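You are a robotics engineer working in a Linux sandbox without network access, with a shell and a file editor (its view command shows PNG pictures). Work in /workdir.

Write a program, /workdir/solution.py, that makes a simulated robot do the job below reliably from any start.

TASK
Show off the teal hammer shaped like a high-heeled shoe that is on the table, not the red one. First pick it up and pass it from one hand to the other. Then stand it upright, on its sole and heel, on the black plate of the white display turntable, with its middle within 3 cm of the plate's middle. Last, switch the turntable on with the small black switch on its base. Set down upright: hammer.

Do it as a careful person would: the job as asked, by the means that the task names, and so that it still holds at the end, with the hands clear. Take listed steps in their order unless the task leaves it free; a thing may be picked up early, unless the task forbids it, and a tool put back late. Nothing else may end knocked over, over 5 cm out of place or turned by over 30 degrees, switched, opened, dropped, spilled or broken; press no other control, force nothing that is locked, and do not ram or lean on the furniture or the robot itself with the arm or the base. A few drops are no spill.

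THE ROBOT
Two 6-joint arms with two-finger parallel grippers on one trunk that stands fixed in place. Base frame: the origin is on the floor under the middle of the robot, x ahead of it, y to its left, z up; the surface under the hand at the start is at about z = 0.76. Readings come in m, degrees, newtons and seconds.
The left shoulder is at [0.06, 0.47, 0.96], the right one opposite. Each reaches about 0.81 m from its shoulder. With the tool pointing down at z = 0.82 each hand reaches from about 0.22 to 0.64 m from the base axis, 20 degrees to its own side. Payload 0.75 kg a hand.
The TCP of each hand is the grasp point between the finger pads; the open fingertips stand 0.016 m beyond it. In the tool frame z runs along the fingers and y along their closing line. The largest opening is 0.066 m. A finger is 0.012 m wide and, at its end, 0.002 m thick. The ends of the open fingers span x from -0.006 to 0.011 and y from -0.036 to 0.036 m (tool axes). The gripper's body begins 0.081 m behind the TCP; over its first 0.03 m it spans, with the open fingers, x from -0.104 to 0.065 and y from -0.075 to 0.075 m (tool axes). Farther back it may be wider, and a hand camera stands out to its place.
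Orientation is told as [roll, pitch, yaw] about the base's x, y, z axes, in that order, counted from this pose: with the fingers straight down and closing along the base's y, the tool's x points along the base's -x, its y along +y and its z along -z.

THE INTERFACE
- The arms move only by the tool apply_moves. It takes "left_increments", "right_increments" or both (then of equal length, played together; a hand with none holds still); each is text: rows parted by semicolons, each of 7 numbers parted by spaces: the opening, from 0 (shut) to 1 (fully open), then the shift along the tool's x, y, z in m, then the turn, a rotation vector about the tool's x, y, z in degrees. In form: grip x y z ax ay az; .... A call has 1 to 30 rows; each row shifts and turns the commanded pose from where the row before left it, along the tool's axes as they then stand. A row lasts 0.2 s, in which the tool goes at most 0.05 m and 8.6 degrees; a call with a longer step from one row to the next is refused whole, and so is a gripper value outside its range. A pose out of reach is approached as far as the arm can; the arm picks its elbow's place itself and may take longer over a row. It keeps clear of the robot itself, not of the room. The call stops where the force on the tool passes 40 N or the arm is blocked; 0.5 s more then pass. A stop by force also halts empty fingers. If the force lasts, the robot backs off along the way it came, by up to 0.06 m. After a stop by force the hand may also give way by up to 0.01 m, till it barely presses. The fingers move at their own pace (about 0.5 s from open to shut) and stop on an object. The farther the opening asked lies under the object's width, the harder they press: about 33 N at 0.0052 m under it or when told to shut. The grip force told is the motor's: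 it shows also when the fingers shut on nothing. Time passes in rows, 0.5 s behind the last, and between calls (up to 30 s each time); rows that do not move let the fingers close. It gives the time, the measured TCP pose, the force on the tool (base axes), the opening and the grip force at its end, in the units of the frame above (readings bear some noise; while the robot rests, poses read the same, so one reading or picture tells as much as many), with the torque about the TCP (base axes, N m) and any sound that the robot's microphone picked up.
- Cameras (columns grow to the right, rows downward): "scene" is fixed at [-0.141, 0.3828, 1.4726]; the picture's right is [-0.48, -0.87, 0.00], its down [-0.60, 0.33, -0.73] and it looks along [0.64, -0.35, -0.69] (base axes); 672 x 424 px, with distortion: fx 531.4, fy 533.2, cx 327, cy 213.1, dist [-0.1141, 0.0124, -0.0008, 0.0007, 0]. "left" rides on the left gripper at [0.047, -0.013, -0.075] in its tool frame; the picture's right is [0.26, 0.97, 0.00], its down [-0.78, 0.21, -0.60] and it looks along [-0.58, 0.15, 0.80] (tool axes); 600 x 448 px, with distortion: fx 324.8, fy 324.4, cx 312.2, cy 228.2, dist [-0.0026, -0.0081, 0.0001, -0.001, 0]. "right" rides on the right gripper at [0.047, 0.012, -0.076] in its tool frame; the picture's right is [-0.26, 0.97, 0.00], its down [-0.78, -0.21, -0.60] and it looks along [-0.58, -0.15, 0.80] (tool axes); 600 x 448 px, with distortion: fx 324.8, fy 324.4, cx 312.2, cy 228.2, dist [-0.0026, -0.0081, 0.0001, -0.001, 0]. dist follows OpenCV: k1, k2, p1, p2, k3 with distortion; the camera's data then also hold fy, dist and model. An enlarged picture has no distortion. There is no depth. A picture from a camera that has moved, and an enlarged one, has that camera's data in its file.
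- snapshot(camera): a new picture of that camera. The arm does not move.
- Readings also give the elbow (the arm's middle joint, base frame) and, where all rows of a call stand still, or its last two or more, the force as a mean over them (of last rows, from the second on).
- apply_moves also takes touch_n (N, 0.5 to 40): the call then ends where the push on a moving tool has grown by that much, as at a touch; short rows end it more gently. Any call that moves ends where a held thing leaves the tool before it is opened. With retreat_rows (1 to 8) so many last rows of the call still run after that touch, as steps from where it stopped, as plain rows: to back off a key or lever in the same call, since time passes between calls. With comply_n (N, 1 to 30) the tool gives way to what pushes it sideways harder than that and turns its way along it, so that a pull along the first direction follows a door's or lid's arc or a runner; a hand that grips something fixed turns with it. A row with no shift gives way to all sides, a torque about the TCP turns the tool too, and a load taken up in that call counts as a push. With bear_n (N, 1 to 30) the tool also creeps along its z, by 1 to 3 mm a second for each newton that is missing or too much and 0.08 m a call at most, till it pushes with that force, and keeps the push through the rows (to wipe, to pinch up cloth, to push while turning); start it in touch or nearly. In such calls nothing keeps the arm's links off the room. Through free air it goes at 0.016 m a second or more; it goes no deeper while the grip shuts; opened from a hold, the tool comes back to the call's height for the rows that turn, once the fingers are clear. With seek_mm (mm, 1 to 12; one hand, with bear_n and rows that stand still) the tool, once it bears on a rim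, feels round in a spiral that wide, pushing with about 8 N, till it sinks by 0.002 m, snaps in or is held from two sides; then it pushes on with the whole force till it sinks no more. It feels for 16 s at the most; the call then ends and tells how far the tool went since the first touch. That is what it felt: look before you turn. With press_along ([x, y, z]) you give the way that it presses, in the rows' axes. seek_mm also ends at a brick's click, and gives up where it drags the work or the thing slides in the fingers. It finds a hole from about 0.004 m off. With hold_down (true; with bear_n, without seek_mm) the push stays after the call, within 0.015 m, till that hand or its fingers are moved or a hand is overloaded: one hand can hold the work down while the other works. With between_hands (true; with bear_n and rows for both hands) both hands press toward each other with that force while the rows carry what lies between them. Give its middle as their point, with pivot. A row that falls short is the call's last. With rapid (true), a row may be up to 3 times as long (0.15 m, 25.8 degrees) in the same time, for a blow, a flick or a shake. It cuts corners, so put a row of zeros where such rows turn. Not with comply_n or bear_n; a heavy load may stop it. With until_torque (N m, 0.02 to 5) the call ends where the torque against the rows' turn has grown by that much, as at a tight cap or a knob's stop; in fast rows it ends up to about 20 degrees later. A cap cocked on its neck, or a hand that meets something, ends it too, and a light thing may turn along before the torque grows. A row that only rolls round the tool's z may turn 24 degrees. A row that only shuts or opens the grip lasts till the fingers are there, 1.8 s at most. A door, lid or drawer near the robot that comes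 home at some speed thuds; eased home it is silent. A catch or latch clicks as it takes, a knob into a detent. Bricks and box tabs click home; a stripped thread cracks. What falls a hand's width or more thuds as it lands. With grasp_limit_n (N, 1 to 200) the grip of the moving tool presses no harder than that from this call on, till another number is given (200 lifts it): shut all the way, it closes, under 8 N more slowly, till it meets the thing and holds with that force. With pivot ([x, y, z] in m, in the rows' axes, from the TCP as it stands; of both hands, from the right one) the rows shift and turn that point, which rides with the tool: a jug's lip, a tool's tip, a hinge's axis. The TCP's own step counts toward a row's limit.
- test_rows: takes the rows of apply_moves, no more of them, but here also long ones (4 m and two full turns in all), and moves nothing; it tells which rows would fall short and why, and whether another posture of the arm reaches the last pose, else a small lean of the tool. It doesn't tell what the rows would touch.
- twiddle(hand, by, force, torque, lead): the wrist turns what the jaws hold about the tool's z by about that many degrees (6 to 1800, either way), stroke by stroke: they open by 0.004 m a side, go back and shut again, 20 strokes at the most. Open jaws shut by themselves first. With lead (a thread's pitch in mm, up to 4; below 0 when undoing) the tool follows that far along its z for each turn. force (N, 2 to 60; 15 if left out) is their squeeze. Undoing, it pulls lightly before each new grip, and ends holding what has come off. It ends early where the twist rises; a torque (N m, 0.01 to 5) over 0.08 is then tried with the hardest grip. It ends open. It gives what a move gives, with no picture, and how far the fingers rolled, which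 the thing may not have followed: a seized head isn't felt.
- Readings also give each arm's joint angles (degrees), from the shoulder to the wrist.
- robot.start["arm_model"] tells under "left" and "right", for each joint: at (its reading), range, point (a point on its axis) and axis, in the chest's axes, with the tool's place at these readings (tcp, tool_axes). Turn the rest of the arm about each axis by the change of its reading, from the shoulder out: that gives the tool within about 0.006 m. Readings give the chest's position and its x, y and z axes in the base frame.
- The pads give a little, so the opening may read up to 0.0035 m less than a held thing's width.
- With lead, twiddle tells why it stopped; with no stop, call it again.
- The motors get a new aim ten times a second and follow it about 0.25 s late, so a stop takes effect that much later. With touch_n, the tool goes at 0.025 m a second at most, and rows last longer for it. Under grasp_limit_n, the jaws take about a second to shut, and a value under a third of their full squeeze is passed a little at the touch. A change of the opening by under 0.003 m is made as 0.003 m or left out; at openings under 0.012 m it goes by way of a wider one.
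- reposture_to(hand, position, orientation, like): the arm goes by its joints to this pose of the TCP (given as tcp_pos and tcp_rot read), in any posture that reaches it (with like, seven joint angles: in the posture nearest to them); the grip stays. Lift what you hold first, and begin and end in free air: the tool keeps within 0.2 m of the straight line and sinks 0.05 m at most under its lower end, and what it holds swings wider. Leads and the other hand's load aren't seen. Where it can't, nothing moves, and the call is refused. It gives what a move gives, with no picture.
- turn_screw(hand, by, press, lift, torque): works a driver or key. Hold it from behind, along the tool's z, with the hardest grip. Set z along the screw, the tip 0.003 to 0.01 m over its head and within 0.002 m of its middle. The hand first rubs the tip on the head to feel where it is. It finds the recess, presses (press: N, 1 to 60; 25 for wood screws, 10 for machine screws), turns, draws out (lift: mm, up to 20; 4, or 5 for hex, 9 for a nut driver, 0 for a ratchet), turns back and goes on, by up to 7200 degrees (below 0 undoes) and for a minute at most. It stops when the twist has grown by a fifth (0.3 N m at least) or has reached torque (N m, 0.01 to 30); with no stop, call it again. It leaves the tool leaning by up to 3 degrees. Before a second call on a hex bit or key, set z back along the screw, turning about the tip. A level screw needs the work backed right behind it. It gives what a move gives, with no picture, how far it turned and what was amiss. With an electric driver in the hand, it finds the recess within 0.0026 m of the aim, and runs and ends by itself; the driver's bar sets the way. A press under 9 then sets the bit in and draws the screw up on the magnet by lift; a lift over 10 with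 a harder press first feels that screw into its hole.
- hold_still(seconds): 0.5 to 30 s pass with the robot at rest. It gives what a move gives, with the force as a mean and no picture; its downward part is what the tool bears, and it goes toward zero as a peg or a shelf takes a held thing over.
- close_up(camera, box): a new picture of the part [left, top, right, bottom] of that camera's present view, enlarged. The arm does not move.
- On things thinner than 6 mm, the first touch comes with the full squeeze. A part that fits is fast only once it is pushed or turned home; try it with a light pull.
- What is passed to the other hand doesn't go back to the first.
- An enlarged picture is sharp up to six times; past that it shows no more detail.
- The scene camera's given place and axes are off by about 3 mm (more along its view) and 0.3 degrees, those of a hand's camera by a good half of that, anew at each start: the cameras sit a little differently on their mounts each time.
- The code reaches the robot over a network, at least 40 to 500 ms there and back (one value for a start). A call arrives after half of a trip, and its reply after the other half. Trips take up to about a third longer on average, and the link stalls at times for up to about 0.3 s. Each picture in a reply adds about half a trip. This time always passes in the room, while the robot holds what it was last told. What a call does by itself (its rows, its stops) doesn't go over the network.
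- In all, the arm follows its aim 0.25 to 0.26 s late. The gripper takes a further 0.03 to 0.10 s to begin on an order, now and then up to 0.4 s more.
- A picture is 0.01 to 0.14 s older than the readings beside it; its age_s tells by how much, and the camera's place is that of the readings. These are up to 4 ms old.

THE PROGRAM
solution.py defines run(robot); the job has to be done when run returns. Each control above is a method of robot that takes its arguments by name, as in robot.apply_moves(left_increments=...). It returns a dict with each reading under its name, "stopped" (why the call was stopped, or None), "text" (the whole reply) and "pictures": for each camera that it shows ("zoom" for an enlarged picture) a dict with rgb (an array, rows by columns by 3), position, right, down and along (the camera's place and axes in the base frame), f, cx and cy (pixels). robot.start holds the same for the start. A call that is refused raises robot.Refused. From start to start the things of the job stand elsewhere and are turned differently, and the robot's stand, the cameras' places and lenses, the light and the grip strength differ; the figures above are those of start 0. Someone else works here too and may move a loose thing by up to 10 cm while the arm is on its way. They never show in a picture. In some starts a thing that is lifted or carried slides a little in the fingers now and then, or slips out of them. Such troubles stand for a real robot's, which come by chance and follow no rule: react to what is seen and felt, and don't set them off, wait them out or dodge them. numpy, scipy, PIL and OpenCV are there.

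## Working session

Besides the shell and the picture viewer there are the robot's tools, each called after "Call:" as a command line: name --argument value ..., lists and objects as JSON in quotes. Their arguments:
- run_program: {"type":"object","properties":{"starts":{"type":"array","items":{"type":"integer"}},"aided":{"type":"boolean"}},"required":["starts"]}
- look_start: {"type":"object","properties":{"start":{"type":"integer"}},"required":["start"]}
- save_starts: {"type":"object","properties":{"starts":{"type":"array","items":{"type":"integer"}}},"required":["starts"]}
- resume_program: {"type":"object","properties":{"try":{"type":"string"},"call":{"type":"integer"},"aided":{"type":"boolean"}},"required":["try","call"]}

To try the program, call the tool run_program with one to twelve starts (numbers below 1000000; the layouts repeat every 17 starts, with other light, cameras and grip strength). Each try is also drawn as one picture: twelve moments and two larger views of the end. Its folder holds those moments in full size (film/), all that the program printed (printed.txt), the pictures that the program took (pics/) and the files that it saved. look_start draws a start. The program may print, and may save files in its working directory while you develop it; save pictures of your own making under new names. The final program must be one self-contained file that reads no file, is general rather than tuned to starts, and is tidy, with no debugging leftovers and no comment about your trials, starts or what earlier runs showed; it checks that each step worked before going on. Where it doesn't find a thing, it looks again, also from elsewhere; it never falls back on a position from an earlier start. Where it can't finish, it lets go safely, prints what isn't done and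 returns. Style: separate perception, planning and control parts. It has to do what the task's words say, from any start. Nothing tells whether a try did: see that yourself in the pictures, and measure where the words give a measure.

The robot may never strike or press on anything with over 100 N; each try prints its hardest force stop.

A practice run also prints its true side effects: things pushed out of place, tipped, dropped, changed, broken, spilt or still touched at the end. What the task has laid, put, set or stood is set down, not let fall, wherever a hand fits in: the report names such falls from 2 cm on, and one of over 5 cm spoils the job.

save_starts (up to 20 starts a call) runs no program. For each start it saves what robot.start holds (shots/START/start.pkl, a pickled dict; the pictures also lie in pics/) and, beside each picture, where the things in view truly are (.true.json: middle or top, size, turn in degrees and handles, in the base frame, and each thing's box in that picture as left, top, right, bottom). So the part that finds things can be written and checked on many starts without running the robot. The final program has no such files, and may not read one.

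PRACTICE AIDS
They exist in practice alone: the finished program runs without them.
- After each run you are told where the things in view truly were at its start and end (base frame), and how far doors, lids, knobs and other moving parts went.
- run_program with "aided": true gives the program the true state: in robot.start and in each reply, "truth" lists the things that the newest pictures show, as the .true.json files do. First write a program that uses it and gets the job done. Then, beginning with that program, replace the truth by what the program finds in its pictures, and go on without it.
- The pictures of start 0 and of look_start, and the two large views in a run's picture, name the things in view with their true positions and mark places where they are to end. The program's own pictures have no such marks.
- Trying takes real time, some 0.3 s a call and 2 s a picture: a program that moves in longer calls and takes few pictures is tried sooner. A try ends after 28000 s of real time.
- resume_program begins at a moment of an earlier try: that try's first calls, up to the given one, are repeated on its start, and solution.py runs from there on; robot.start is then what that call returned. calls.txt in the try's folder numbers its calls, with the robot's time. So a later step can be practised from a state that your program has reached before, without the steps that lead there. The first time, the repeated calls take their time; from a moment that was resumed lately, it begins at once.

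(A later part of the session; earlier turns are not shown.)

```bash
cd /workdir && cat src/e_kinematics.py src/f_planner.py
```

```text
# ======================================================================================
# Planning
# ======================================================================================

POINTING_DOWN = np.diag([-1.0, 1.0, -1.0])
WIDE = 0.066


class Kinematics:
    """Closed-form model of one arm with its elbow up.

    The joints are waist, shoulder, elbow, forearm roll, wrist bend and wrist roll. The usable ranges
    keep away from the stops, from the stretched arm and from the straight wrist.
    """
    USABLE = np.array([(-150, 150), (-80, 76), (18, 160), (-165, 165), (12, 122), (-168, 168)])

    def __init__(self, start, side):
        model = start["arm_model"][side]
        points = np.array(model["point"]) @ np.array(start["chest axes"]) + start["chest position"]
        self.shoulder = points[1]
        self.upper = np.linalg.norm(points[3] - points[1])
        self.fore = np.linalg.norm(points[5] - points[3])
        self.hand = np.linalg.norm(np.array(model["tcp"]) - model["point"][5])

    def links(self, waist, lean, bow):
        """Elbow, wrist and the forearm's axes."""
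        upper, fore = Rotation.from_euler("ZY", [(waist, lean), (waist, lean + bow)], degrees=True).as_matrix()
        elbow = self.shoulder + self.upper * upper[:, 2]
        return elbow, elbow + self.fore * fore[:, 2], fore

    def tool(self, joints):
        _, wrist, fore = self.links(*joints[:3])
        axes = fore @ Rotation.from_euler("ZYZ", joints[3:], degrees=True).as_matrix()
        return pose(wrist + self.hand * axes[:, 2], axes)

    def joints(self, tool):
        """Joint angles for a pose of the tool; out of reach, those of the arm stretched towards it."""
        reach = tool[:3, 3] - self.hand * tool[:3, 2] - self.shoulder
        span = np.linalg.norm(reach)
        inner, bow = np.degrees(np.arccos(np.clip([
            (self.upper ** 2 + span ** 2 - self.fore ** 2) / (2 * self.upper * span),
            (span ** 2 - self.upper ** 2 - self.fore ** 2) / (2 * self.upper * self.fore)], -1, 1)))
        arm = heading(reach), angle_between(reach, UP) - inner, bow
        local = self.links(*arm)[2].T @ tool[:3, :3]
        return np.array([*arm, heading(local[:, 2]), angle_between(local[:, 2], UP), heading(local[2] * [-1, 1, 1])])

    def margin(self, joints):
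        return min(np.min(joints - self.USABLE[:, 0]), np.min(self.USABLE[:, 1] - joints))

    def parts(self, tool, opening):
        """The hand's convex parts, then the forearm and the upper arm, in the room."""
        elbow, wrist, _ = self.links(*self.joints(tool)[:3])
        return np.concatenate([apply(tool, hand_parts(opening)),
                               [beam(elbow, wrist, 0.035), beam(self.shoulder, elbow, 0.04)]])


def tool_pose(position, azimuth=0.0, tilt=0.0, roll=0.0):
    """The tool pointing down, then tilted so that it points towards the azimuth."""
    axes = Rotation.from_euler("ZYZ", [azimuth, -tilt, roll], degrees=True).as_matrix() @ POINTING_DOWN
    return pose(position, axes)


def backed(tool, distance):
    return tool @ pose((0, 0, -distance))


@dataclass
class Grasp:
    """A hold on the shoe: the tool in the shoe's frame, and the opening to come and go with."""
    tool: np.ndarray
    opening: float
    cost: float = 0.0


def grasp_at(point, opening, cost, tilt=0.0, lean=0.0, roll=0.0, depth=0.008):
    """The fingers' middle line through a point, tilted towards the toe and leaning sideways."""
    tool = pose(point, (lean, 0, 0)) @ tool_pose((0, 0, 0), 0, tilt, roll) @ pose((-FINGER_MIDDLE, 0, depth))
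    return Grasp(tool, opening, cost)


FINGER_MIDDLE, FINGER_TIP = 0.0035, 0.0162
BY_THE_ARCH = [grasp_at((-0.030, 0, 0.047), opening, abs(tilt + 30) / 40 + (WIDE - opening) * 15 + roll / 360, tilt, roll=roll)
               for tilt in (-30, -22, -10, 0) for opening in (WIDE, 0.046) for roll in (0, 180)]
BY_THE_SEAT = [grasp_at((-0.068, 0, 0.066), WIDE, abs(tilt - 36) / 60, tilt, depth=0.007) for tilt in (36, 30, 42, 48)]
BY_THE_HEEL = [grasp_at((-0.069, 0, 0.026), 0.04, 0.2, lean=side * lean, roll=roll, depth=0.0)
               for lean in (35, 45, 55, 65, 90, 125, 140) for side in (1, -1) for roll in (90, -90)]
GRASPS = BY_THE_ARCH + BY_THE_SEAT + BY_THE_HEEL

STAND_OFF = 0.08        # from where a hand closes in along its fingers
CLEARANCE = 0.04        # at which the shoe is carried over the plate
TOWARDS_TOE = 0.013     # the shoe's middle from the plate's, so that the heel stands well inside the rim


@dataclass
class Plan:
    """Where to bring the held shoe: to a pose of rest, or to where the other hand takes it."""
    ease: float
    shoe: np.ndarray
    taker: Grasp = None


def easiest(plans):
    return max((plan for plan in plans if plan is not None and plan.ease > 0), key=lambda plan: plan.ease, default=None)


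def straight(a, b, step=0.02, turn=5.0):
    distance, angle = difference(a, b)
    count = int(max(1, np.ceil(distance / step), np.ceil(angle / turn)))
    return [blend(a, b, k / count) for k in range(1, count + 1)]


class Planner:
    """Chooses grasps, places and routes that the arms reach with room to spare.

    Ease is 1 where there is room enough in the joints and around the hand, and 0 where there is none.
    """

    def __init__(self, kinematics, eye):
        self.kinematics, self.eye = kinematics, eye
        self.turntable = self.red_shoe = self.first_place = None

    def posts(self, shoe=None):
        """The things on the table as upright cylinders: rows of x, y, radius and top."""
        rows = [(*self.turntable[:2, 3], 0.078, self.turntable[2, 3] + PLATE_HEIGHT),
                (*apply(self.turntable, (0.092, 0, 0))[:2], 0.037, self.turntable[2, 3] + 0.028)]
        for thing, radius in ((self.red_shoe, 0.04), (shoe, 0.04)):
            if thing is not None:
                top = apply(thing, SHOE.vertices)[:, 2].max()
                rows += [(*apply(thing, (x, 0, 0.03))[:2], radius, top) for x in (-0.06, -0.02, 0.02, 0.06)]
        return np.array(rows)

    def gap_to_room(self, points, posts):
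        x, y, z = points.reshape(-1, 3).T
        to_posts = np.maximum(np.hypot(x - posts[:, :1], y - posts[:, 1:2]) - posts[:, 2:3], z - posts[:, 3:])
        to_own_stand = np.maximum(x - 0.175, z - 0.84)
        return min(to_posts.min(), z.min() - self.turntable[2, 3], to_own_stand.min())

    def gap(self, parts, posts):
        """Room around an arm; more is asked for the parts that lie far from the fingertips."""
        points = edge_points(parts)
        return min(self.gap_to_room(points[:2], posts) - 0.002, self.gap_to_room(points[2:], posts) - 0.008,
                   gap_to_parts(parts[6:7], points[2:5]))

    def reach(self, side, tools):
        kinematics = self.kinematics[side]
        return min(1.0, *(kinematics.margin(kinematics.joints(tool)) / 20 for tool in tools))

    def ease(self, side, shoe, grasp):
        """Of taking the shoe from a pose or leaving it there."""
        tool = shoe @ grasp.tool
        reach = self.reach(side, (tool, backed(tool, STAND_OFF), shifted(tool, CLEARANCE * UP)))
        if reach <= 0:
            return reach
        return min(reach, self.gap(self.kinematics[side].parts(tool, grasp.opening), self.posts()) / 0.012)

    def places(self, side, rests):
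        """Where a hand may set the shoe down: the right one on the plate, the left one on the table."""
        yaws = [pose(turn=(0, 0, yaw)) for yaw in range(0, 360, 10)]
        if side == "right":
            top = pose(self.turntable[:3, 3] + PLATE_HEIGHT * UP)
            return [top @ yaw @ pose((TOWARDS_TOE, 0, 0)) @ rest for yaw in yaws for rest in rests]
        x, y = self.first_place
        spots = [(x, y), ((x + self.posts()[1, 0]) / 2, max(y, self.turntable[1, 3] + 0.22))]
        places = [pose((*spot, self.turntable[2, 3])) @ yaw @ rest for spot in spots for yaw in yaws for rest in rests]
        return [place for place in places if self.gap_to_room(apply(place, SHOE.vertices) + 0.02 * UP, self.posts()) > 0.018]

    def plan_pass(self, giver):
        """Where the left hand offers the shoe, over the plate if it can, and how the right one takes it."""
        plans = []
        for taker in BY_THE_SEAT:
            between = gap_between(apply(giver.tool, hand_parts(0.024)), apply(taker.tool, hand_parts(0.045)))
            if between < 0.003:
                continue
            for stand in self.places("right", UPRIGHT):
                setting = self.ease("right", stand, taker)
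                for nearer, pitch in product((0, 0.04, 0.08), (0, -15, 15, -30, 30)) if setting > 0 else ():
                    offer = shifted(stand, (-nearer, 0, 0)) @ pose(turn=(0, pitch, 0))
                    offer = shifted(offer, (stand[2, 3] + CLEARANCE - apply(offer, SHOE.vertices)[:, 2].min()) * UP)
                    ease = min(setting, between / 0.009, *(self.reach(side, (offer @ tool, backed(offer @ tool, STAND_OFF)))
                                                           for side, tool in (("left", giver.tool), ("right", taker.tool))))
                    plans.append(Plan(ease * np.exp(-taker.cost - nearer * 10 - abs(pitch) / 30), offer, taker))
        for plan in sorted(plans, key=lambda plan: -plan.ease)[:20]:
            left = self.kinematics["left"].parts(plan.shoe @ giver.tool, WIDE)
            right = self.kinematics["right"].parts(plan.shoe @ plan.taker.tool, WIDE)
            if min(plan.ease, gap_between(left, right), self.gap(left, self.posts()), self.gap(right, self.posts())) > 0:
                return plan
        return None

    def plan_put(self, side, grasp, place, now):
        turn = 0.0 if now is None else difference(now, place)[1]
        return Plan(self.ease(side, place, grasp) * np.exp(-turn / 120), place)

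    def plan_carry(self, side, grasp, detours, now=None):
        """What to do with the held shoe so as to finish after this many changes of grip."""
        if detours == 0:
            if side == "left":
                return self.plan_pass(grasp)
            return easiest(self.plan_put(side, grasp, place, now) for place in self.places(side, UPRIGHT))
        for rests in (UPRIGHT, ON_ITS_SIDE):
            plans = [self.plan_put(side, grasp, place, now) for place in self.places(side, rests)]
            for plan in sorted(plans, key=lambda plan: -plan.ease):
                if plan.ease > 0 and self.plan_pick(side, plan.shoe, detours - 1) is not None:
                    return plan
        return None

    def plan_pick(self, side, shoe, detours):
        """The easiest grasp of the shoe that leads on."""
        scored = [(self.ease(side, shoe, grasp) * np.exp(-grasp.cost), grasp) for grasp in GRASPS]
        for ease, grasp in sorted(scored, key=lambda entry: -entry[0]):
            if ease > 0 and self.plan_carry(side, grasp, detours) is not None:
                return grasp
        return None

    def plan_press(self, shoe, on):
        """The side and the tool's pose with its shut fingertips on the raised half of the rocker."""
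        spot = apply(self.turntable, (0.095, 0.009 if on else -0.009, 0.0275))
        inwards = heading(-self.turntable[:3, 0])
        options = []
        for side, tilt, swing in product(self.kinematics, (25, 15, 35), (0, -25, 25)):
            tool = tool_pose(spot, inwards + swing, tilt) @ pose((-FINGER_MIDDLE, 0, -FINGER_TIP))
            gap = self.gap(self.kinematics[side].parts(shifted(tool, 0.02 * UP), 0.0), self.posts(shoe))
            ease = min(self.reach(side, (tool, backed(tool, STAND_OFF))), gap / 0.012)
            options.append((ease * np.exp(-abs(tilt - 25) / 30 - abs(swing) / 50), side, tool))
        ease, side, tool = max(options, key=lambda option: option[0])
        return (side, tool) if ease > 0 else None

    def lookouts(self, side):
        """Poses high over the table in front of an arm's shoulder."""
        shoulder = self.kinematics[side].shoulder
        return [tool_pose(shoulder + (ahead, -np.sign(shoulder[1]) * inwards, 0.08))
                for ahead, inwards in ((0.22, 0.17), (0.26, 0.0), (0.24, -0.14), (0.34, 0.24), (0.17, 0.3))]

    def plan_parking(self, side, now, shoe):
        """A pose that hides as little of the things from the scene camera as may be; None where the present one will do."""
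        things = [apply(self.turntable, TURNTABLE.vertices[::4]), apply(self.turntable, (0, 0, 0.11))[None]]
        sights = np.concatenate(things if shoe is None else [*things, apply(shoe, SHOE.vertices[::6])]) - self.eye

        def hides(tool):
            return screened(planes(self.kinematics[side].parts(tool, WIDE) - self.eye), sights, 0.015).sum()

        spots = self.lookouts(side)[:3]
        spot = min(spots, key=hides)
        there = any(difference(now, other)[0] < 0.04 and hides(other) <= hides(spot) for other in spots)
        return None if there else spot

    def plan_route(self, side, start, goal, opening, held, shoe, other_arm):
        """Poses from start to goal, by the joints, rising first and sinking last where that gives more room."""
        kinematics, posts = self.kinematics[side], self.posts(shoe)

        def room(tool):
            parts = kinematics.parts(tool, opening)
            gaps = [self.gap(parts, posts), gap_between(parts, other_arm) - 0.01]
            if held is not None:
                load = apply(tool @ held, SHOE.vertices)
                gaps += [self.gap_to_room(load, posts), gap_to_parts(other_arm, load)]
            return min(gaps)

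        wanted = min(0.025, room(start), room(goal)) - 0.002
        routes = []
        for rise, sink in sorted(product((0, 0.05, 0.11), repeat=2), key=sum):
            first, last = shifted(start, rise * UP), shifted(goal, sink * UP)
            a, b = kinematics.joints(first), kinematics.joints(last)
            if (rise and kinematics.margin(a) < -6) or (sink and kinematics.margin(b) < -6):
                continue
            count = int(np.max(np.abs(b - a) / [3, 3, 4, 6, 6, 6])) + 1
            route = [*straight(start, first), *(kinematics.tool(a + (b - a) * k / count) for k in range(1, count + 1)),
                     *straight(last, goal)]
            routes.append((min(map(room, route)), route))
            if routes[-1][0] >= wanted:
                return route
        least, route = max(routes, key=lambda entry: entry[0])
        return route if least > 0.004 else None
```

```bash
cd /workdir && cat src/g_control.py src/z_run.py dev/tail.py dev/build.py dev/lib.py dev/trs.py
```

```text
# ======================================================================================
# Control
# ======================================================================================

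class Trouble(Exception):
    """A step didn't go as planned."""


class Arm:
    """One arm with its gripper. Poses are true ones: the readings, corrected by what the cameras saw."""
    # A joint that turns round only starts to follow once its aim has gone this much farther.
    SLACK = np.array([0.2, 1.4, 0.65, 0.3, 0.45, 0.3])

    def __init__(self, robot, side):
        self.robot, self.side = robot, side
        self.kinematics = Kinematics(robot.start, side)
        self.bias = np.eye(4)
        self.grip = WIDE
        self.held = None
        self.lead = np.zeros(6)
        self.read(robot.start)

    def read(self, reply):
        axes = Rotation.from_euler("xyz", reply[f"{self.side}_tcp_rot"], degrees=True).as_matrix() @ POINTING_DOWN
        self.reading = pose(reply[f"{self.side}_tcp_pos"], axes)
        self.opening = reply[f"{self.side}_opening"]

    @property
    def pose(self):
        return self.reading @ self.bias

    def parts(self):
        return self.kinematics.parts(self.pose, self.opening)

    def correct(self, believed, true):
        """Shift the belief about the hand so that a thing comes to lie at its true pose, if that is credible."""
        bias = inverse(self.reading) @ true @ inverse(believed) @ self.pose
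        distance, angle = difference(np.eye(4), bias)
        if distance < 0.028 and angle < 12:
            self.bias = bias
        return self.bias is bias

    def aims(self, route):
        """The poses to command, from the present one on: each joint is led the way it turns."""
        joints = [self.kinematics.joints(tool) for tool in (self.reading, *(goal @ inverse(self.bias) for goal in route))]
        aims = [self.kinematics.tool(joints[0] + self.lead * self.SLACK)]
        for before, after in zip(joints, joints[1:]):
            self.lead = np.clip(self.lead + (after - before) / 0.25, -0.5, 0.5)
            aims.append(self.kinematics.tool(after + self.lead * self.SLACK))
        return aims

    def follow(self, route):
        """Go through poses, one a row, or more rows where the step is long."""
        first, *aims = self.aims(route)
        stops = [first]
        for aim in aims:
            stops += straight(stops[-1], aim, *((0.04, 7.5) if self.held is None else (0.028, 6.0)))
        steps = [inverse(a) @ b for a, b in zip(stops, stops[1:])]
        rows = [" ".join(f"{value:.5f}" for value in (self.grip / WIDE, *step[:3, 3], *turn_between(np.eye(4), step)))
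                for step in steps]
        for first in range(0, len(rows), 30):
            try:
                reply = self.robot.apply_moves(**{f"{self.side}_increments": "; ".join(rows[first:first + 30])})
            except self.robot.Refused as refusal:
                raise Trouble(f"a move of the {self.side} arm was refused: {refusal}") from refusal
            self.read(reply)
            if self.held is not None and self.opening < 0.003:
                self.held = None
                raise Trouble(f"the shoe slipped out of the {self.side} hand")
            if reply["stopped"]:
                raise Trouble(f"the {self.side} arm was stopped: {reply['stopped']}")

    def settle(self, goal, tolerance=0.002):
        """Go straight to a pose, and make up for what the joints' friction holds back."""
        for attempt in range(8):
            distance, angle = difference(self.pose, goal)
            if distance < tolerance and angle < 2.0:
                return
            self.follow(straight(self.pose, goal, 0.02 if attempt == 0 else 0.01))
        if difference(self.pose, goal)[0] > 0.005 + tolerance:
            raise Trouble(f"the {self.side} hand doesn't get to its aim")

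    def set_grip(self, opening):
        if opening > 0:
            self.held = None
        if opening != self.grip:
            self.grip = opening
            self.follow([self.pose] * 2)

    def lower_till_it_bears(self, expected):
        """Sink by small steps till the hand no longer follows."""
        start, sent = self.pose[2, 3], 0.0
        for step in (expected + 0.004, 0.004, 0.004, 0.004, 0.004, 0.004, 0.004):
            before = self.pose[2, 3]
            self.follow(straight(self.pose, shifted(self.pose, -step * UP), 0.003))
            sent += step
            if step - (before - self.pose[2, 3]) > 0.0025 and sent - (start - self.pose[2, 3]) > 0.004:
                return
        raise Trouble("the shoe meets no ground")


class Job:
    """The steps of the job, each chosen from what the hands hold and what the cameras see."""

    def __init__(self, robot):
        self.left, self.right = self.arms = Arm(robot, "left"), Arm(robot, "right")
        self.robot, self.eyes = robot, Eyes(robot, self.arms)
        self.planner = Planner({arm.side: arm.kinematics for arm in self.arms}, self.eyes.overview.pose[:3, 3])
        self.shoe = None
        self.passed = self.set_down = self.fell = self.done = False

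    # ---- looking ----

    def find(self, name, mesh, search, near):
        """Find a thing; where it isn't seen, move the arms and look again."""
        for lookouts in ((), *zip(self.planner.lookouts("left"), self.planner.lookouts("right"))):
            for arm, lookout in zip(self.arms, lookouts):
                if arm.held is None:
                    self.travel(arm, lookout)
            found = self.eyes.find(mesh, search, near)
            if found is not None:
                return found
        raise Trouble(f"the {name} is nowhere to be seen")

    def find_turntable(self):
        self.planner.turntable = self.find("turntable", TURNTABLE, search_turntable, self.planner.turntable)

    def find_shoe(self):
        self.shoe = self.find("teal shoe", SHOE, lambda view: search_shoe(view, self.planner.turntable), self.shoe)
        if self.planner.first_place is None:
            self.planner.first_place = self.shoe[:2, 3]

    def find_red_shoe(self):
        self.sight(self.right, TURNTABLE, self.planner.turntable)
        views = self.eyes.view(self.robot.start["pictures"]["scene"]), self.eyes.from_hand(self.right)
        fit = best(search_red_shoe(view, self.planner.turntable) for view in views)
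        self.planner.red_shoe = fit.pose if fit.match > 0.55 else None

    def sight(self, arm, mesh, known, view=None, doubt=1.0):
        """Correct the belief about a hand by its view of a thing; tell whether the thing was where it is known."""
        fit = track(mesh, [known], [view or self.eyes.from_hand(arm)], 0.012 * doubt, 5.0 * doubt, arm.pose[:3, 3])
        return fit.sound and arm.correct(fit.pose, known)

    def check_hold(self, arm):
        """See how the shoe lies in the fingers, where it may have slid or swung."""
        shoe, tool = arm.pose @ arm.held, arm.pose
        swung = [turned(shoe, angle * tool[:3, 1], tool[:3, 3]) for angle in sorted(range(-70, 71, 10), key=abs)]
        fit = track(SHOE, swung, [self.eyes.from_hand(arm)], 0.006, 4.0, tool[:3, 3])
        if fit.sound:
            arm.held = inverse(tool) @ fit.pose

    def watch(self, arm, watcher=None):
        """Correct the belief about a hand by seeing the shoe in it from outside."""
        shoe, views = arm.pose @ arm.held, []
        if watcher is not None:
            picture = self.eyes.picture(watcher.side)
            if self.sight(watcher, TURNTABLE, self.planner.turntable, self.eyes.view(picture, watcher, shoe)):
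                views.append(self.eyes.view(picture, watcher))
        views.append(self.eyes.close_up(apply(shoe, SHOE.middle)))
        fit = track(SHOE, [shoe], views, 0.01, 4.0, arm.pose[:3, 3])
        return fit.sound and arm.correct(shoe, fit.pose)

    # ---- moving ----

    def other(self, arm):
        return self.left if arm is self.right else self.right

    def travel(self, arm, goal):
        other = self.other(arm)
        shoe = None if arm.held is not None else self.shoe if other.held is None else other.pose @ other.held
        route = self.planner.plan_route(arm.side, arm.pose, goal, arm.opening, arm.held, shoe, other.parts())
        if route is None:
            raise Trouble(f"there is no free way for the {arm.side} arm")
        arm.follow(route)

    def park(self, arm):
        spot = self.planner.plan_parking(arm.side, arm.pose, self.shoe)
        if spot is not None:
            self.travel(arm, spot)

    def back_off(self, arm, distance=STAND_OFF):
        arm.follow(straight(arm.pose, backed(arm.pose, distance)))

    def close_on(self, arm, grasp):
        """Close in on the shoe by the hand's camera, shut the fingers and check that they hold it."""
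        goal = self.shoe @ grasp.tool
        try:
            for distance, tolerance, doubt in ((STAND_OFF, 0.012, 1), (0.05, 0.005, 0.6), (0.025, 0.003, 0.4), (0, 0.002, 0.3)):
                arm.settle(backed(goal, distance), tolerance)
                if not self.sight(arm, SHOE, self.shoe, doubt=doubt):
                    raise Trouble("the shoe is no longer where it was")
            arm.settle(goal, 0.0025)
            arm.set_grip(0.0)
            if not 0.008 < arm.opening < 0.04:
                raise Trouble(f"the {arm.side} hand missed the shoe")
        except Trouble:
            arm.set_grip(grasp.opening)
            self.back_off(arm, max(0.0, STAND_OFF - difference(arm.pose, goal)[0]))
            raise
        arm.held = inverse(arm.pose) @ self.shoe

    def pick(self, arm, grasp):
        self.set_down = False
        arm.set_grip(grasp.opening)
        self.travel(arm, backed(self.shoe @ grasp.tool, STAND_OFF))
        self.close_on(arm, grasp)
        self.check_hold(arm)
        rise = self.planner.turntable[2, 3] + PLATE_HEIGHT + CLEARANCE - apply(self.shoe, SHOE.vertices)[:, 2].min()
        arm.follow(straight(arm.pose, shifted(arm.pose, (rise + 0.01) * UP), 0.015))

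    def bring(self, arm, shoe):
        """Carry the shoe to a pose in the air; tell whether it still lies in the fingers as it did."""
        held = arm.held
        self.travel(arm, shoe @ inverse(held))
        self.check_hold(arm)
        distance, angle = difference(held, arm.held)
        return distance < 0.01 and angle < 6

    def pass_over(self, plan):
        left, right = self.arms
        if not self.bring(left, plan.shoe):
            return
        self.watch(left)
        left.settle(plan.shoe @ inverse(left.held), 0.006)
        self.shoe = left.pose @ left.held
        right.set_grip(plan.taker.opening)
        self.travel(right, backed(self.shoe @ plan.taker.tool, STAND_OFF))
        self.close_on(right, plan.taker)
        left.set_grip(WIDE)
        self.back_off(left)
        right.follow([right.pose])
        self.passed = True

    def put(self, arm, place, opening):
        if not self.bring(arm, shifted(place, CLEARANCE * UP)):
            return
        watcher = self.other(arm) if flat_distance(self.other(arm).pose[:3, 3], place[:3, 3]) < 0.15 else None
        self.watch(arm, watcher)
        arm.settle(shifted(place, 0.018 * UP) @ inverse(arm.held), 0.004)
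        self.check_hold(arm)
        self.watch(arm, watcher)
        arm.settle(shifted(place, 0.006 * UP) @ inverse(arm.held), 0.003)
        arm.lower_till_it_bears(0.006)
        self.shoe = place
        arm.set_grip(opening)
        self.set_down = True
        self.back_off(arm)

    def flip_switch(self, on):
        """Press the rocker with shut fingers, a little deeper each time, till the plate does as it should."""
        for depth in (0.008, 0.012, 0.016):
            press = self.planner.plan_press(self.shoe, on)
            if press is None:
                raise Trouble("the switch is out of reach")
            side, tool = press
            arm = self.left if side == "left" else self.right
            self.park(self.other(arm))
            arm.set_grip(0.0)
            above = shifted(tool, 0.005 * UP)
            self.travel(arm, backed(above, STAND_OFF))
            for distance, tolerance in ((0.06, 0.008), (0.03, 0.004), (0.01, 0.003)):
                arm.settle(backed(above, distance), tolerance)
                if not self.sight(arm, TURNTABLE, self.planner.turntable):
                    raise Trouble("the turntable is no longer where it was")
            arm.settle(above, 0.002)
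            bottom = shifted(arm.pose, (tool[2, 3] - depth - arm.pose[2, 3]) * UP)
            clear = shifted(arm.pose, 0.015 * UP)
            arm.follow([*straight(arm.pose, bottom, 0.005), bottom, bottom, clear, backed(clear, STAND_OFF)])
            self.park(arm)
            if self.eyes.plate_turns(self.planner.turntable) == on:
                return
        raise Trouble("the switch doesn't give")

    # ---- deciding ----

    def on_display(self):
        top = self.planner.turntable[:3, 3] + PLATE_HEIGHT * UP
        return (angle_between(self.shoe[:3, 2], UP) < 8 and abs(self.shoe[2, 3] - top[2]) < 0.01
                and flat_distance(self.shoe[:3, 3], top) < 0.025)

    def carry_on(self, arm):
        """Bring the held shoe one step nearer to the plate."""
        self.check_hold(arm)
        opening = WIDE if abs(arm.held[1, 1]) > 0.7 else BY_THE_HEEL[0].opening
        for detours in range(3):
            plan = self.planner.plan_carry(arm.side, Grasp(inverse(arm.held), opening), detours, arm.pose @ arm.held)
            if plan is not None:
                return self.pass_over(plan) if plan.taker else self.put(arm, plan.shoe, opening)
        raise Trouble(f"the {arm.side} hand can't bring the shoe anywhere")

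    def fetch(self):
        """Pick the shoe up, with the right hand where it has been passed already."""
        for arm, detours in product((self.right, self.left) if self.passed else (self.left,), range(3)):
            grasp = self.planner.plan_pick(arm.side, self.shoe, detours)
            if grasp is not None:
                self.park(self.other(arm))
                self.passed = arm is self.right
                return self.pick(arm, grasp)
        raise Trouble("no hand can take the shoe as it lies")

    def advance(self):
        for arm in (self.right, self.left):
            if arm.held is not None:
                return self.carry_on(arm)
        if self.shoe is not None:
            for arm in self.arms:
                self.park(arm)
        self.find_turntable()
        if self.shoe is None:
            self.find_red_shoe()
        self.find_shoe()
        if not (self.passed and self.set_down and self.on_display()):
            return self.fetch()
        self.flip_switch(on=True)
        self.find_shoe()
        self.done = self.on_display()


def run(robot):
    job = Job(robot)
    for _ in range(25):
        try:
            job.advance()
        except Trouble as trouble:
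            print(f"Trying again: {trouble}.")
        if job.done:
            return
import pickle as _pickle, time as _time, traceback as _tb
np.set_printoptions(precision=4, suppress=True, linewidth=200)
_L = {}
class Logged:
    def __init__(self, robot):
        self._r = robot; self.start = robot.start; self.Refused = robot.Refused; self.n = 0; self.time = 0; self.last = None
        self._keep('start', {}, robot.start)
    def _keep(self, name, args, reply):
        self.time = reply.get('time', self.time); self.last = reply
        with open('log.pkl', 'ab') as f: _pickle.dump(('', name, args, reply), f)
    def __getattr__(self, name):
        def call(**k):
            r = getattr(self._r, name)(**k); self.n += 1; self._keep(name, k, r); return r
        return call
def note(*a):
    with open('notes.txt', 'a') as f: print('%3d %5.1f' % (_L['r'].n, _L['r'].time), *a, file=f)
def mm(v): return (np.asarray(v) * 1000).round(1)
def ps(T): return '%s %s' % (T[:3, 3].round(4), Rotation.from_matrix(T[:3, :3]).as_euler('xyz', degrees=True).round(1))
def truth():
    c = [t for t in _L['r'].last.get('truth', []) if t['name'] == 'shoe hammer' and t['centre'][1] > -0.1]
    return ' '.join('TRUE %s yaw %s tilt %s' % (t['centre'], t['yaw'], t['tilt']) for t in c)
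def draw(view, mesh, T, img=None, col=(255, 255, 0)):
    img = view.rgb.copy() if img is None else img; C = inverse(view.pose) @ T; o = outline(mesh, C, view, 200)
    if o is not None:
        for p in view.distorted(view.pixels(apply(C, o.points))): cv2.circle(img, (int(round(p[0])), int(round(p[1]))), 1, col, -1)
    return img
_wrapv = View.__init__
def _vinit(self, *a, **k): _wrapv(self, *a, **k); self.made = (a, k)
View.__init__ = _vinit
_track = track
def track(mesh, guesses, views, *a, **k):
    f = _track(mesh, guesses, views, *a, **k); g = guesses[0]
    name = 'shoe' if mesh is SHOE else 'tt'
    note('   track', name, 'm %.2f sh %.2f sp %.1f' % (f.match, f.shown, f.spread * 1000), 'd', mm(apply(f.pose, mesh.middle) - apply(g, mesh.middle)), turn_between(g, f.pose).round(1),
         *(['| belief', apply(g, mesh.middle).round(4), round(heading(g[:3, 0]), 1), round(angle_between(g[:3, 2], UP), 1), truth()] if mesh is SHOE else []))
    for k, v in enumerate(views): cv2.imwrite('tr_%03d_%s%d.jpg' % (_L['r'].n, name, k), draw(v, mesh, f.pose)[..., ::-1])
    with open('tracks.pkl', 'ab') as o: _pickle.dump((_L['r'].n, name, f.pose, f.match, [v.made for v in views]), o)
    return f
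def _wrap(cls, name, before=None, after=None):
    old = getattr(cls, name)
    def new(self, *a, **k):
        if before: before(self, *a, **k)
        r = old(self, *a, **k)
        if after: after(self, r, *a, **k)
        return r
    setattr(cls, name, new)
def _follow(self, r, route, **k):
    last = _L['r'].last
    note('      move', self.side, len(route), 'miss', mm(self.pose[:3, 3] - route[-1][:3, 3]), turn_between(route[-1], self.pose).round(1), 'op', self.opening, 'F', last[self.side + '_wrist_force'], [x for x in last if 'reach' in x or 'sound' in x and note('SOUND', last[x])] or '')
_wrap(Arm, 'follow', after=_follow)
_wrap(Arm, 'correct', after=lambda s, r, *a: note('   bias', s.side, mm(s.bias[:3, 3]), turn_between(np.eye(4), s.bias).round(1)))
_wrap(Arm, 'set_grip', after=lambda s, r, o: note('  grip', s.side, o, s.opening))
_wrap(Arm, 'lower_till_it_bears', before=lambda s, *a: note('  lower', s.side), after=lambda s, r, *a: note('  bears at', ps(s.pose @ s.held)))
_wrap(Job, 'check_hold', after=lambda s, r, arm, *a: note('   held', arm.side, r, ps(inverse(arm.held) @ pose(turn=POINTING_DOWN))))
_wrap(Job, 'pick', before=lambda s, arm, g: note('PICK', arm.side, ps(g.tool @ pose(turn=POINTING_DOWN)), g.opening))
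_wrap(Job, 'pass_over', before=lambda s, p: note('PASS', round(p.ease, 2), ps(p.shoe), ps(p.taker.tool @ pose(turn=POINTING_DOWN))))
_wrap(Job, 'put', before=lambda s, arm, p, *a: note('PUT', arm.side, ps(p)))
_wrap(Job, 'flip_switch', before=lambda s, on: note('SWITCH', on))
_wrap(Job, 'travel', before=lambda s, arm, g: note('  travel', arm.side, g[:3, 3].round(3)))
_wrap(Job, 'watch', before=lambda s, *a: note('  watch'))
_wrap(Job, 'find_red_shoe', after=lambda s, r: note('red', None if s.planner.red_shoe is None else ps(s.planner.red_shoe)))
_wrap(Eyes, 'find', after=lambda s, r, mesh, *a: note('FOUND', 'shoe' if mesh is SHOE else 'tt', None if r is None else (ps(r), apply(r, mesh.middle).round(4).tolist()), truth() if mesh is SHOE else ''))
_wrap(Eyes, 'plate_turns', after=lambda s, r, *a: note('TURNS', r))
_wrap(Eyes, 'lens_offset', after=lambda s, r, arm: note('lens', arm.side, mm(r)))
_wrap(Trouble, '__init__', after=lambda s, r, *a: note('TROUBLE', *a))
_run = run
def run(robot):
    _L['r'] = Logged(robot)
    try: _run(_L['r'])
    except Exception: note(_tb.format_exc()); raise
    note('END')
import sys, glob
parts = [open(f).read() for f in sorted(glob.glob('/workdir/src/[a-y]_*.py'))]
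if len(sys.argv) > 1:
    parts += [open(f).read() for f in sys.argv[1:]]
else:
    parts += [open('/workdir/src/z_run.py').read()]
open('/workdir/solution.py', 'w').write(''.join(parts).rstrip() + '\n')
import glob, os
_ns = {}
for f in sorted(glob.glob('/workdir/src/[a-y]_*.py')):
    exec(compile(open(f).read(), f, 'exec'), globals())
np.set_printoptions(precision=4, suppress=True, linewidth=160)
def draw(view, mesh, T, scale=1, img=None):
    img = view.rgb.copy() if img is None else img
    if scale != 1 and img.shape == view.rgb.shape: img = cv2.resize(img, None, fx=scale, fy=scale, interpolation=cv2.INTER_CUBIC)
    C = inverse(view.pose) @ T
    o = outline(mesh, C, view, 400)
    if o is not None and len(o.points):
        for p, t in zip(view.distorted(view.pixels(apply(C, o.points))), o.colours):
            q = (p + 0.5) * scale - 0.5
            cv2.circle(img, (int(round(q[0])), int(round(q[1]))), 1, {TEAL:(255,255,0),WHITE:(255,0,255),GREY:(0,255,0),BLACK:(0,255,255),RED:(0,255,255)}[t], -1)
    return img
def sheet(imgs, path, cols=3):
    h = max(i.shape[0] for i in imgs); w = max(i.shape[1] for i in imgs)
    W = np.zeros((h * ((len(imgs) + cols - 1) // cols), w * cols, 3), np.uint8)
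    for j, i in enumerate(imgs): W[h*(j//cols):h*(j//cols)+i.shape[0], w*(j%cols):w*(j%cols)+i.shape[1]] = i
    cv2.imwrite(path, W[..., ::-1])
import pickle
def load(d):
    out=[]
    with open(d+'/log.pkl','rb') as f:
        while True:
            try: out.append(pickle.load(f))
            except EOFError: return out
def thing(reply, name):
    c = [t for t in reply['truth'] if t['name'] == name]
    return max(c, key=lambda t: t.get('centre', [0,0])[1]) if c else None
def last(k=1): return sorted(glob.glob('/workdir/runs/*'), key=os.path.getmtime)[-k]
def text(img, s):
    cv2.putText(img, s, (5, 18), cv2.FONT_HERSHEY_SIMPLEX, 0.55, (255, 255, 0), 1, cv2.LINE_AA); return img
import sys,glob,cv2,numpy as np
sys.path.insert(0,'/workdir/dev')
from lib import sheet,text
d=sys.argv[1]; fs=[f for k in sys.argv[2:] for f in sorted(glob.glob(f'{d}/tr_*{k}*.jpg'))]
sheet([text(np.ascontiguousarray(cv2.imread(f)[...,::-1]),f.split('/')[-1]) for f in fs],'/workdir/dev/o.png',3)
```

```bash
cd /workdir && python3 dev/build.py src/z_run.py dev/tail.py && ls runs | tail -5 && nproc && free -g | head -2
```

```text
006_start8
007_start3
008_start8
010_start0
011_start6
2
               total        used        free      shared  buff/cache   available
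Mem:               3           0           3           0           0           3
```

Call:
run_program --starts '[1,2,3,4,5,7]' --aided true

```text
start 1: the program ran to its end; ended at 129 s after 137 calls; force stops 0; side effects: none; picture: runs/012_start1/film.png
truly, at the start (base frame, m): shoe hammer middle [0.474, 0.321, 0.798], turned 0.0 degrees; turntable top top [0.47, 0.05, 0.801], turned 180.0 degrees; turntable switch middle [0.375, 0.051, 0.784], turned to -10.0 degrees (shut -10.0, open 10.0); turntable plate middle [0.47, 0.05, 0.797], turned to 0.0 degrees (shut 0.0, open 360.0); display turntable middle [0.45, 0.05, 0.776], turned 180.0 degrees; shoe hammer middle [0.435, -0.293, 0.798], turned 0.0 degrees
truly, at the end (base frame, m): shoe hammer middle [0.474, 0.037, 0.839], turned -70.0 degrees; turntable top top [0.47, 0.051, 0.801], turned 38.0 degrees; turntable switch middle [0.375, 0.051, 0.784], turned to 10.0 degrees (shut -10.0, open 10.0); shoe hammer middle [0.435, -0.293, 0.798], turned 0.0 degrees; stock box lid middle [0.4, -0.476, 0.815], turned -89.0 degrees; stock box middle [0.4, -0.476, 0.79], turned -89.0 degrees; turntable plate middle [0.47, 0.051, 0.797], turned to 218.9 degrees (shut 0.0, open 360.0); display turntable middle [0.45, 0.051, 0.776], turned 179.0 degrees
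truly, parts that move: turntable switch turns from -10 (shut) to 10 (open) degrees: -10 at the start, -10 to 10 on the way, 10 at the end; turntable plate turns from 0 (shut) to 360 (open) degrees: 0 at the start, -1.1 to 218.9 on the way, 218.9 at the end
Trying again: the shoe is no longer where it was.
Trying again: the shoe is no longer where it was.
Trying again: the shoe is no longer where it was.
Trying again: the shoe is no longer where it was.

start 2: the program ran to its end; ended at 151 s after 187 calls; force stops 0; side effects: none; picture: runs/012_start2/film.png
truly, at the start (base frame, m): shoe hammer middle [0.399, 0.331, 0.798], turned 0.0 degrees; turntable top top [0.47, 0.15, 0.801], turned 180.0 degrees; turntable switch middle [0.375, 0.151, 0.784], turned to -10.0 degrees (shut -10.0, open 10.0); shoe hammer middle [0.487, -0.11, 0.798], turned 0.0 degrees; turntable plate middle [0.47, 0.15, 0.797], turned to 0.0 degrees (shut 0.0, open 360.0); display turntable middle [0.45, 0.15, 0.776], turned 180.0 degrees; stock box lid middle [0.4, -0.376, 0.815], turned -89.0 degrees; stock box middle [0.4, -0.376, 0.79], turned -89.0 degrees
truly, at the end (base frame, m): shoe hammer middle [0.464, 0.14, 0.839], turned -110.0 degrees; turntable top top [0.469, 0.151, 0.801], turned 9.0 degrees; turntable switch middle [0.374, 0.151, 0.784], turned to 10.0 degrees (shut -10.0, open 10.0); stock box lid middle [0.4, -0.376, 0.815], turned -89.0 degrees; stock box middle [0.4, -0.376, 0.79], turned -89.0 degrees; turntable plate middle [0.469, 0.151, 0.797], turned to 190.2 degrees (shut 0.0, open 360.0); display turntable middle [0.449, 0.151, 0.776], turned 179.0 degrees; shoe hammer middle [0.487, -0.11, 0.798], turned 0.0 degrees
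truly, parts that move: turntable switch turns from -10 (shut) to 10 (open) degrees: -10 at the start, -10 to 10 on the way, 10 at the end; turntable plate turns from 0 (shut) to 360 (open) degrees: 0 at the start, 0 to 190.2 on the way, 190.2 at the end
Trying again: the shoe is no longer where it was.
Trying again: the shoe is no longer where it was.
Trying again: the shoe is no longer where it was.
Trying again: the shoe is no longer where it was.
Trying again: the shoe is no longer where it was.
Trying again: the shoe is no longer where it was.
Trying again: the shoe is no longer where it was.
Trying again: the shoe is no longer where it was.

start 3: the program ran to its end; ended at 78 s after 74 calls; force stops 0; side effects: none; picture: runs/012_start3/film.png
truly, at the start (base frame, m): shoe hammer middle [0.48, 0.321, 0.798], turned 0.0 degrees; turntable top top [0.47, 0.1, 0.801], turned 180.0 degrees; turntable switch middle [0.375, 0.101, 0.784], turned to -10.0 degrees (shut -10.0, open 10.0); turntable plate middle [0.47, 0.1, 0.797], turned to 0.0 degrees (shut 0.0, open 360.0); display turntable middle [0.45, 0.1, 0.776], turned 180.0 degrees; shoe hammer middle [0.435, -0.197, 0.798], turned 0.0 degrees
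truly, at the end (base frame, m): shoe hammer middle [0.469, 0.086, 0.839], turned -94.0 degrees; turntable top top [0.47, 0.101, 0.801], turned 27.0 degrees; turntable switch middle [0.375, 0.101, 0.784], turned to 10.0 degrees (shut -10.0, open 10.0); stock box lid middle [0.4, -0.426, 0.815], turned -89.0 degrees; shoe hammer middle [0.435, -0.197, 0.798], turned 0.0 degrees; stock box middle [0.4, -0.426, 0.79], turned -89.0 degrees; turntable plate middle [0.47, 0.101, 0.797], turned to 208.0 degrees (shut 0.0, open 360.0); display turntable middle [0.45, 0.101, 0.776], turned 179.0 degrees
truly, parts that move: turntable switch turns from -10 (shut) to 10 (open) degrees: -10 at the start, -10 to 10 on the way, 10 at the end; turntable plate turns from 0 (shut) to 360 (open) degrees: 0 at the start, 0 to 208 on the way, 208 at the end

start 4: the program ran to its end; ended at 315 s after 247 calls; force stops 0; side effects: hammer shelf is still touched; picture: runs/012_start4/film.png
truly, at the start (base frame, m): shoe hammer middle [0.509, 0.363, 0.798], turned 0.0 degrees; turntable top top [0.47, 0.05, 0.801], turned 180.0 degrees; turntable switch middle [0.375, 0.051, 0.784], turned to -10.0 degrees (shut -10.0, open 10.0); turntable plate middle [0.47, 0.05, 0.797], turned to 0.0 degrees (shut 0.0, open 360.0); display turntable middle [0.45, 0.05, 0.776], turned 180.0 degrees; shoe hammer middle [0.488, -0.21, 0.798], turned 0.0 degrees
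truly, at the end (base frame, m): shoe hammer middle [0.52, 0.397, 0.884], turned 86.0 degrees; turntable top top [0.47, 0.05, 0.801], turned 180.0 degrees; turntable switch middle [0.375, 0.051, 0.784], turned to -10.0 degrees (shut -10.0, open 10.0); turntable plate middle [0.47, 0.05, 0.797], turned to 0.0 degrees (shut 0.0, open 360.0); shoe hammer middle [0.488, -0.21, 0.798], turned 0.0 degrees; display turntable middle [0.45, 0.05, 0.776], turned 180.0 degrees; stock box lid middle [0.52, 0.745, 0.815], turned -98.0 degrees; stock box middle [0.52, 0.745, 0.79], turned -98.0 degrees; stock box lid middle [0.4, -0.476, 0.815], turned -89.0 degrees
truly, parts that move: turntable switch turns from -10 (shut) to 10 (open) degrees: -10 at the start, -10 to -10 on the way, -10 at the end; turntable plate turns from 0 (shut) to 360 (open) degrees: 0 at the start, 0 to 0 on the way, 0 at the end
Trying again: the shoe is no longer where it was.
Trying again: the shoe is no longer where it was.
Trying again: the shoe is no longer where it was.
Trying again: the shoe is no longer where it was.
Trying again: the shoe is no longer where it was.
Trying again: the shoe is no longer where it was.
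Trying again: the shoe is no longer where it was.
Trying again: the shoe is no longer where it was.
Trying again: the shoe is no longer where it was.
Trying again: the shoe is no longer where it was.
Trying again: the shoe is no longer where it was.
Trying again: the shoe is no longer where it was.
Trying again: the shoe is no longer where it was.
Trying again: the left hand doesn't get to its aim.
Trying again: the left hand doesn't get to its aim.
Trying again: the left hand doesn't get to its aim.
Trying again: the left hand doesn't get to its aim.
Trying again: the left hand doesn't get to its aim.
Trying again: the left hand doesn't get to its aim.
Trying again: the left hand doesn't get to its aim.
Trying again: the left hand doesn't get to its aim.
Trying again: the left hand doesn't get to its aim.
Trying again: the left hand doesn't get to its aim.
Trying again: the left hand doesn't get to its aim.

start 5: the program ran to its end; ended at 87 s after 74 calls; force stops 0; side effects: none; picture: runs/012_start5/film.png
truly, at the start (base frame, m): shoe hammer middle [0.391, 0.238, 0.798], turned 0.0 degrees; turntable top top [0.47, 0.1, 0.801], turned 180.0 degrees; turntable switch middle [0.375, 0.101, 0.784], turned to -10.0 degrees (shut -10.0, open 10.0); turntable plate middle [0.47, 0.1, 0.797], turned to 0.0 degrees (shut 0.0, open 360.0); display turntable middle [0.45, 0.1, 0.776], turned 180.0 degrees; shoe hammer middle [0.489, -0.16, 0.798], turned 0.0 degrees
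truly, at the end (base frame, m): shoe hammer middle [0.482, 0.089, 0.839], turned -42.0 degrees; turntable switch middle [0.375, 0.1, 0.784], turned to 10.0 degrees (shut -10.0, open 10.0); stock box lid middle [0.4, -0.426, 0.815], turned -89.0 degrees; stock box middle [0.4, -0.426, 0.79], turned -89.0 degrees; shoe hammer middle [0.489, -0.16, 0.798], turned 0.0 degrees
truly, parts that move: turntable switch turns from -10 (shut) to 10 (open) degrees: -10 at the start, -10 to 10 on the way, 10 at the end; turntable plate turns from 0 (shut) to 360 (open) degrees: 0 at the start, 0 to 43.7 on the way, 43.7 at the end

start 7: the program ran to its end; ended at 103 s after 80 calls; force stops 0; side effects: none; picture: runs/012_start7/film.png
truly, at the start (base frame, m): shoe hammer middle [0.503, 0.266, 0.798], turned 0.0 degrees; turntable top top [0.52, 0.05, 0.801], turned 180.0 degrees; turntable switch middle [0.425, 0.051, 0.784], turned to -10.0 degrees (shut -10.0, open 10.0); turntable plate middle [0.52, 0.05, 0.797], turned to 0.0 degrees (shut 0.0, open 360.0); display turntable middle [0.5, 0.05, 0.776], turned 180.0 degrees; shoe hammer middle [0.485, -0.277, 0.798], turned 0.0 degrees
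truly, at the end (base frame, m): shoe hammer middle [0.527, 0.047, 0.839], turned -44.0 degrees; turntable top top [0.519, 0.051, 0.801], turned 75.0 degrees; turntable switch middle [0.424, 0.051, 0.784], turned to 10.0 degrees (shut -10.0, open 10.0); shoe hammer middle [0.485, -0.277, 0.798], turned 0.0 degrees; stock box lid middle [0.45, -0.476, 0.815], turned -89.0 degrees; stock box middle [0.45, -0.476, 0.79], turned -89.0 degrees; turntable plate middle [0.519, 0.051, 0.797], turned to 255.6 degrees (shut 0.0, open 360.0); display turntable middle [0.499, 0.051, 0.776], turned 179.0 degrees
truly, parts that move: turntable switch turns from -10 (shut) to 10 (open) degrees: -10 at the start, -10 to 10 on the way, 10 at the end; turntable plate turns from 0 (shut) to 360 (open) degrees: 0 at the start, -1.1 to 255.6 on the way, 255.6 at the end
Trying again: the shoe is no longer where it was.
```

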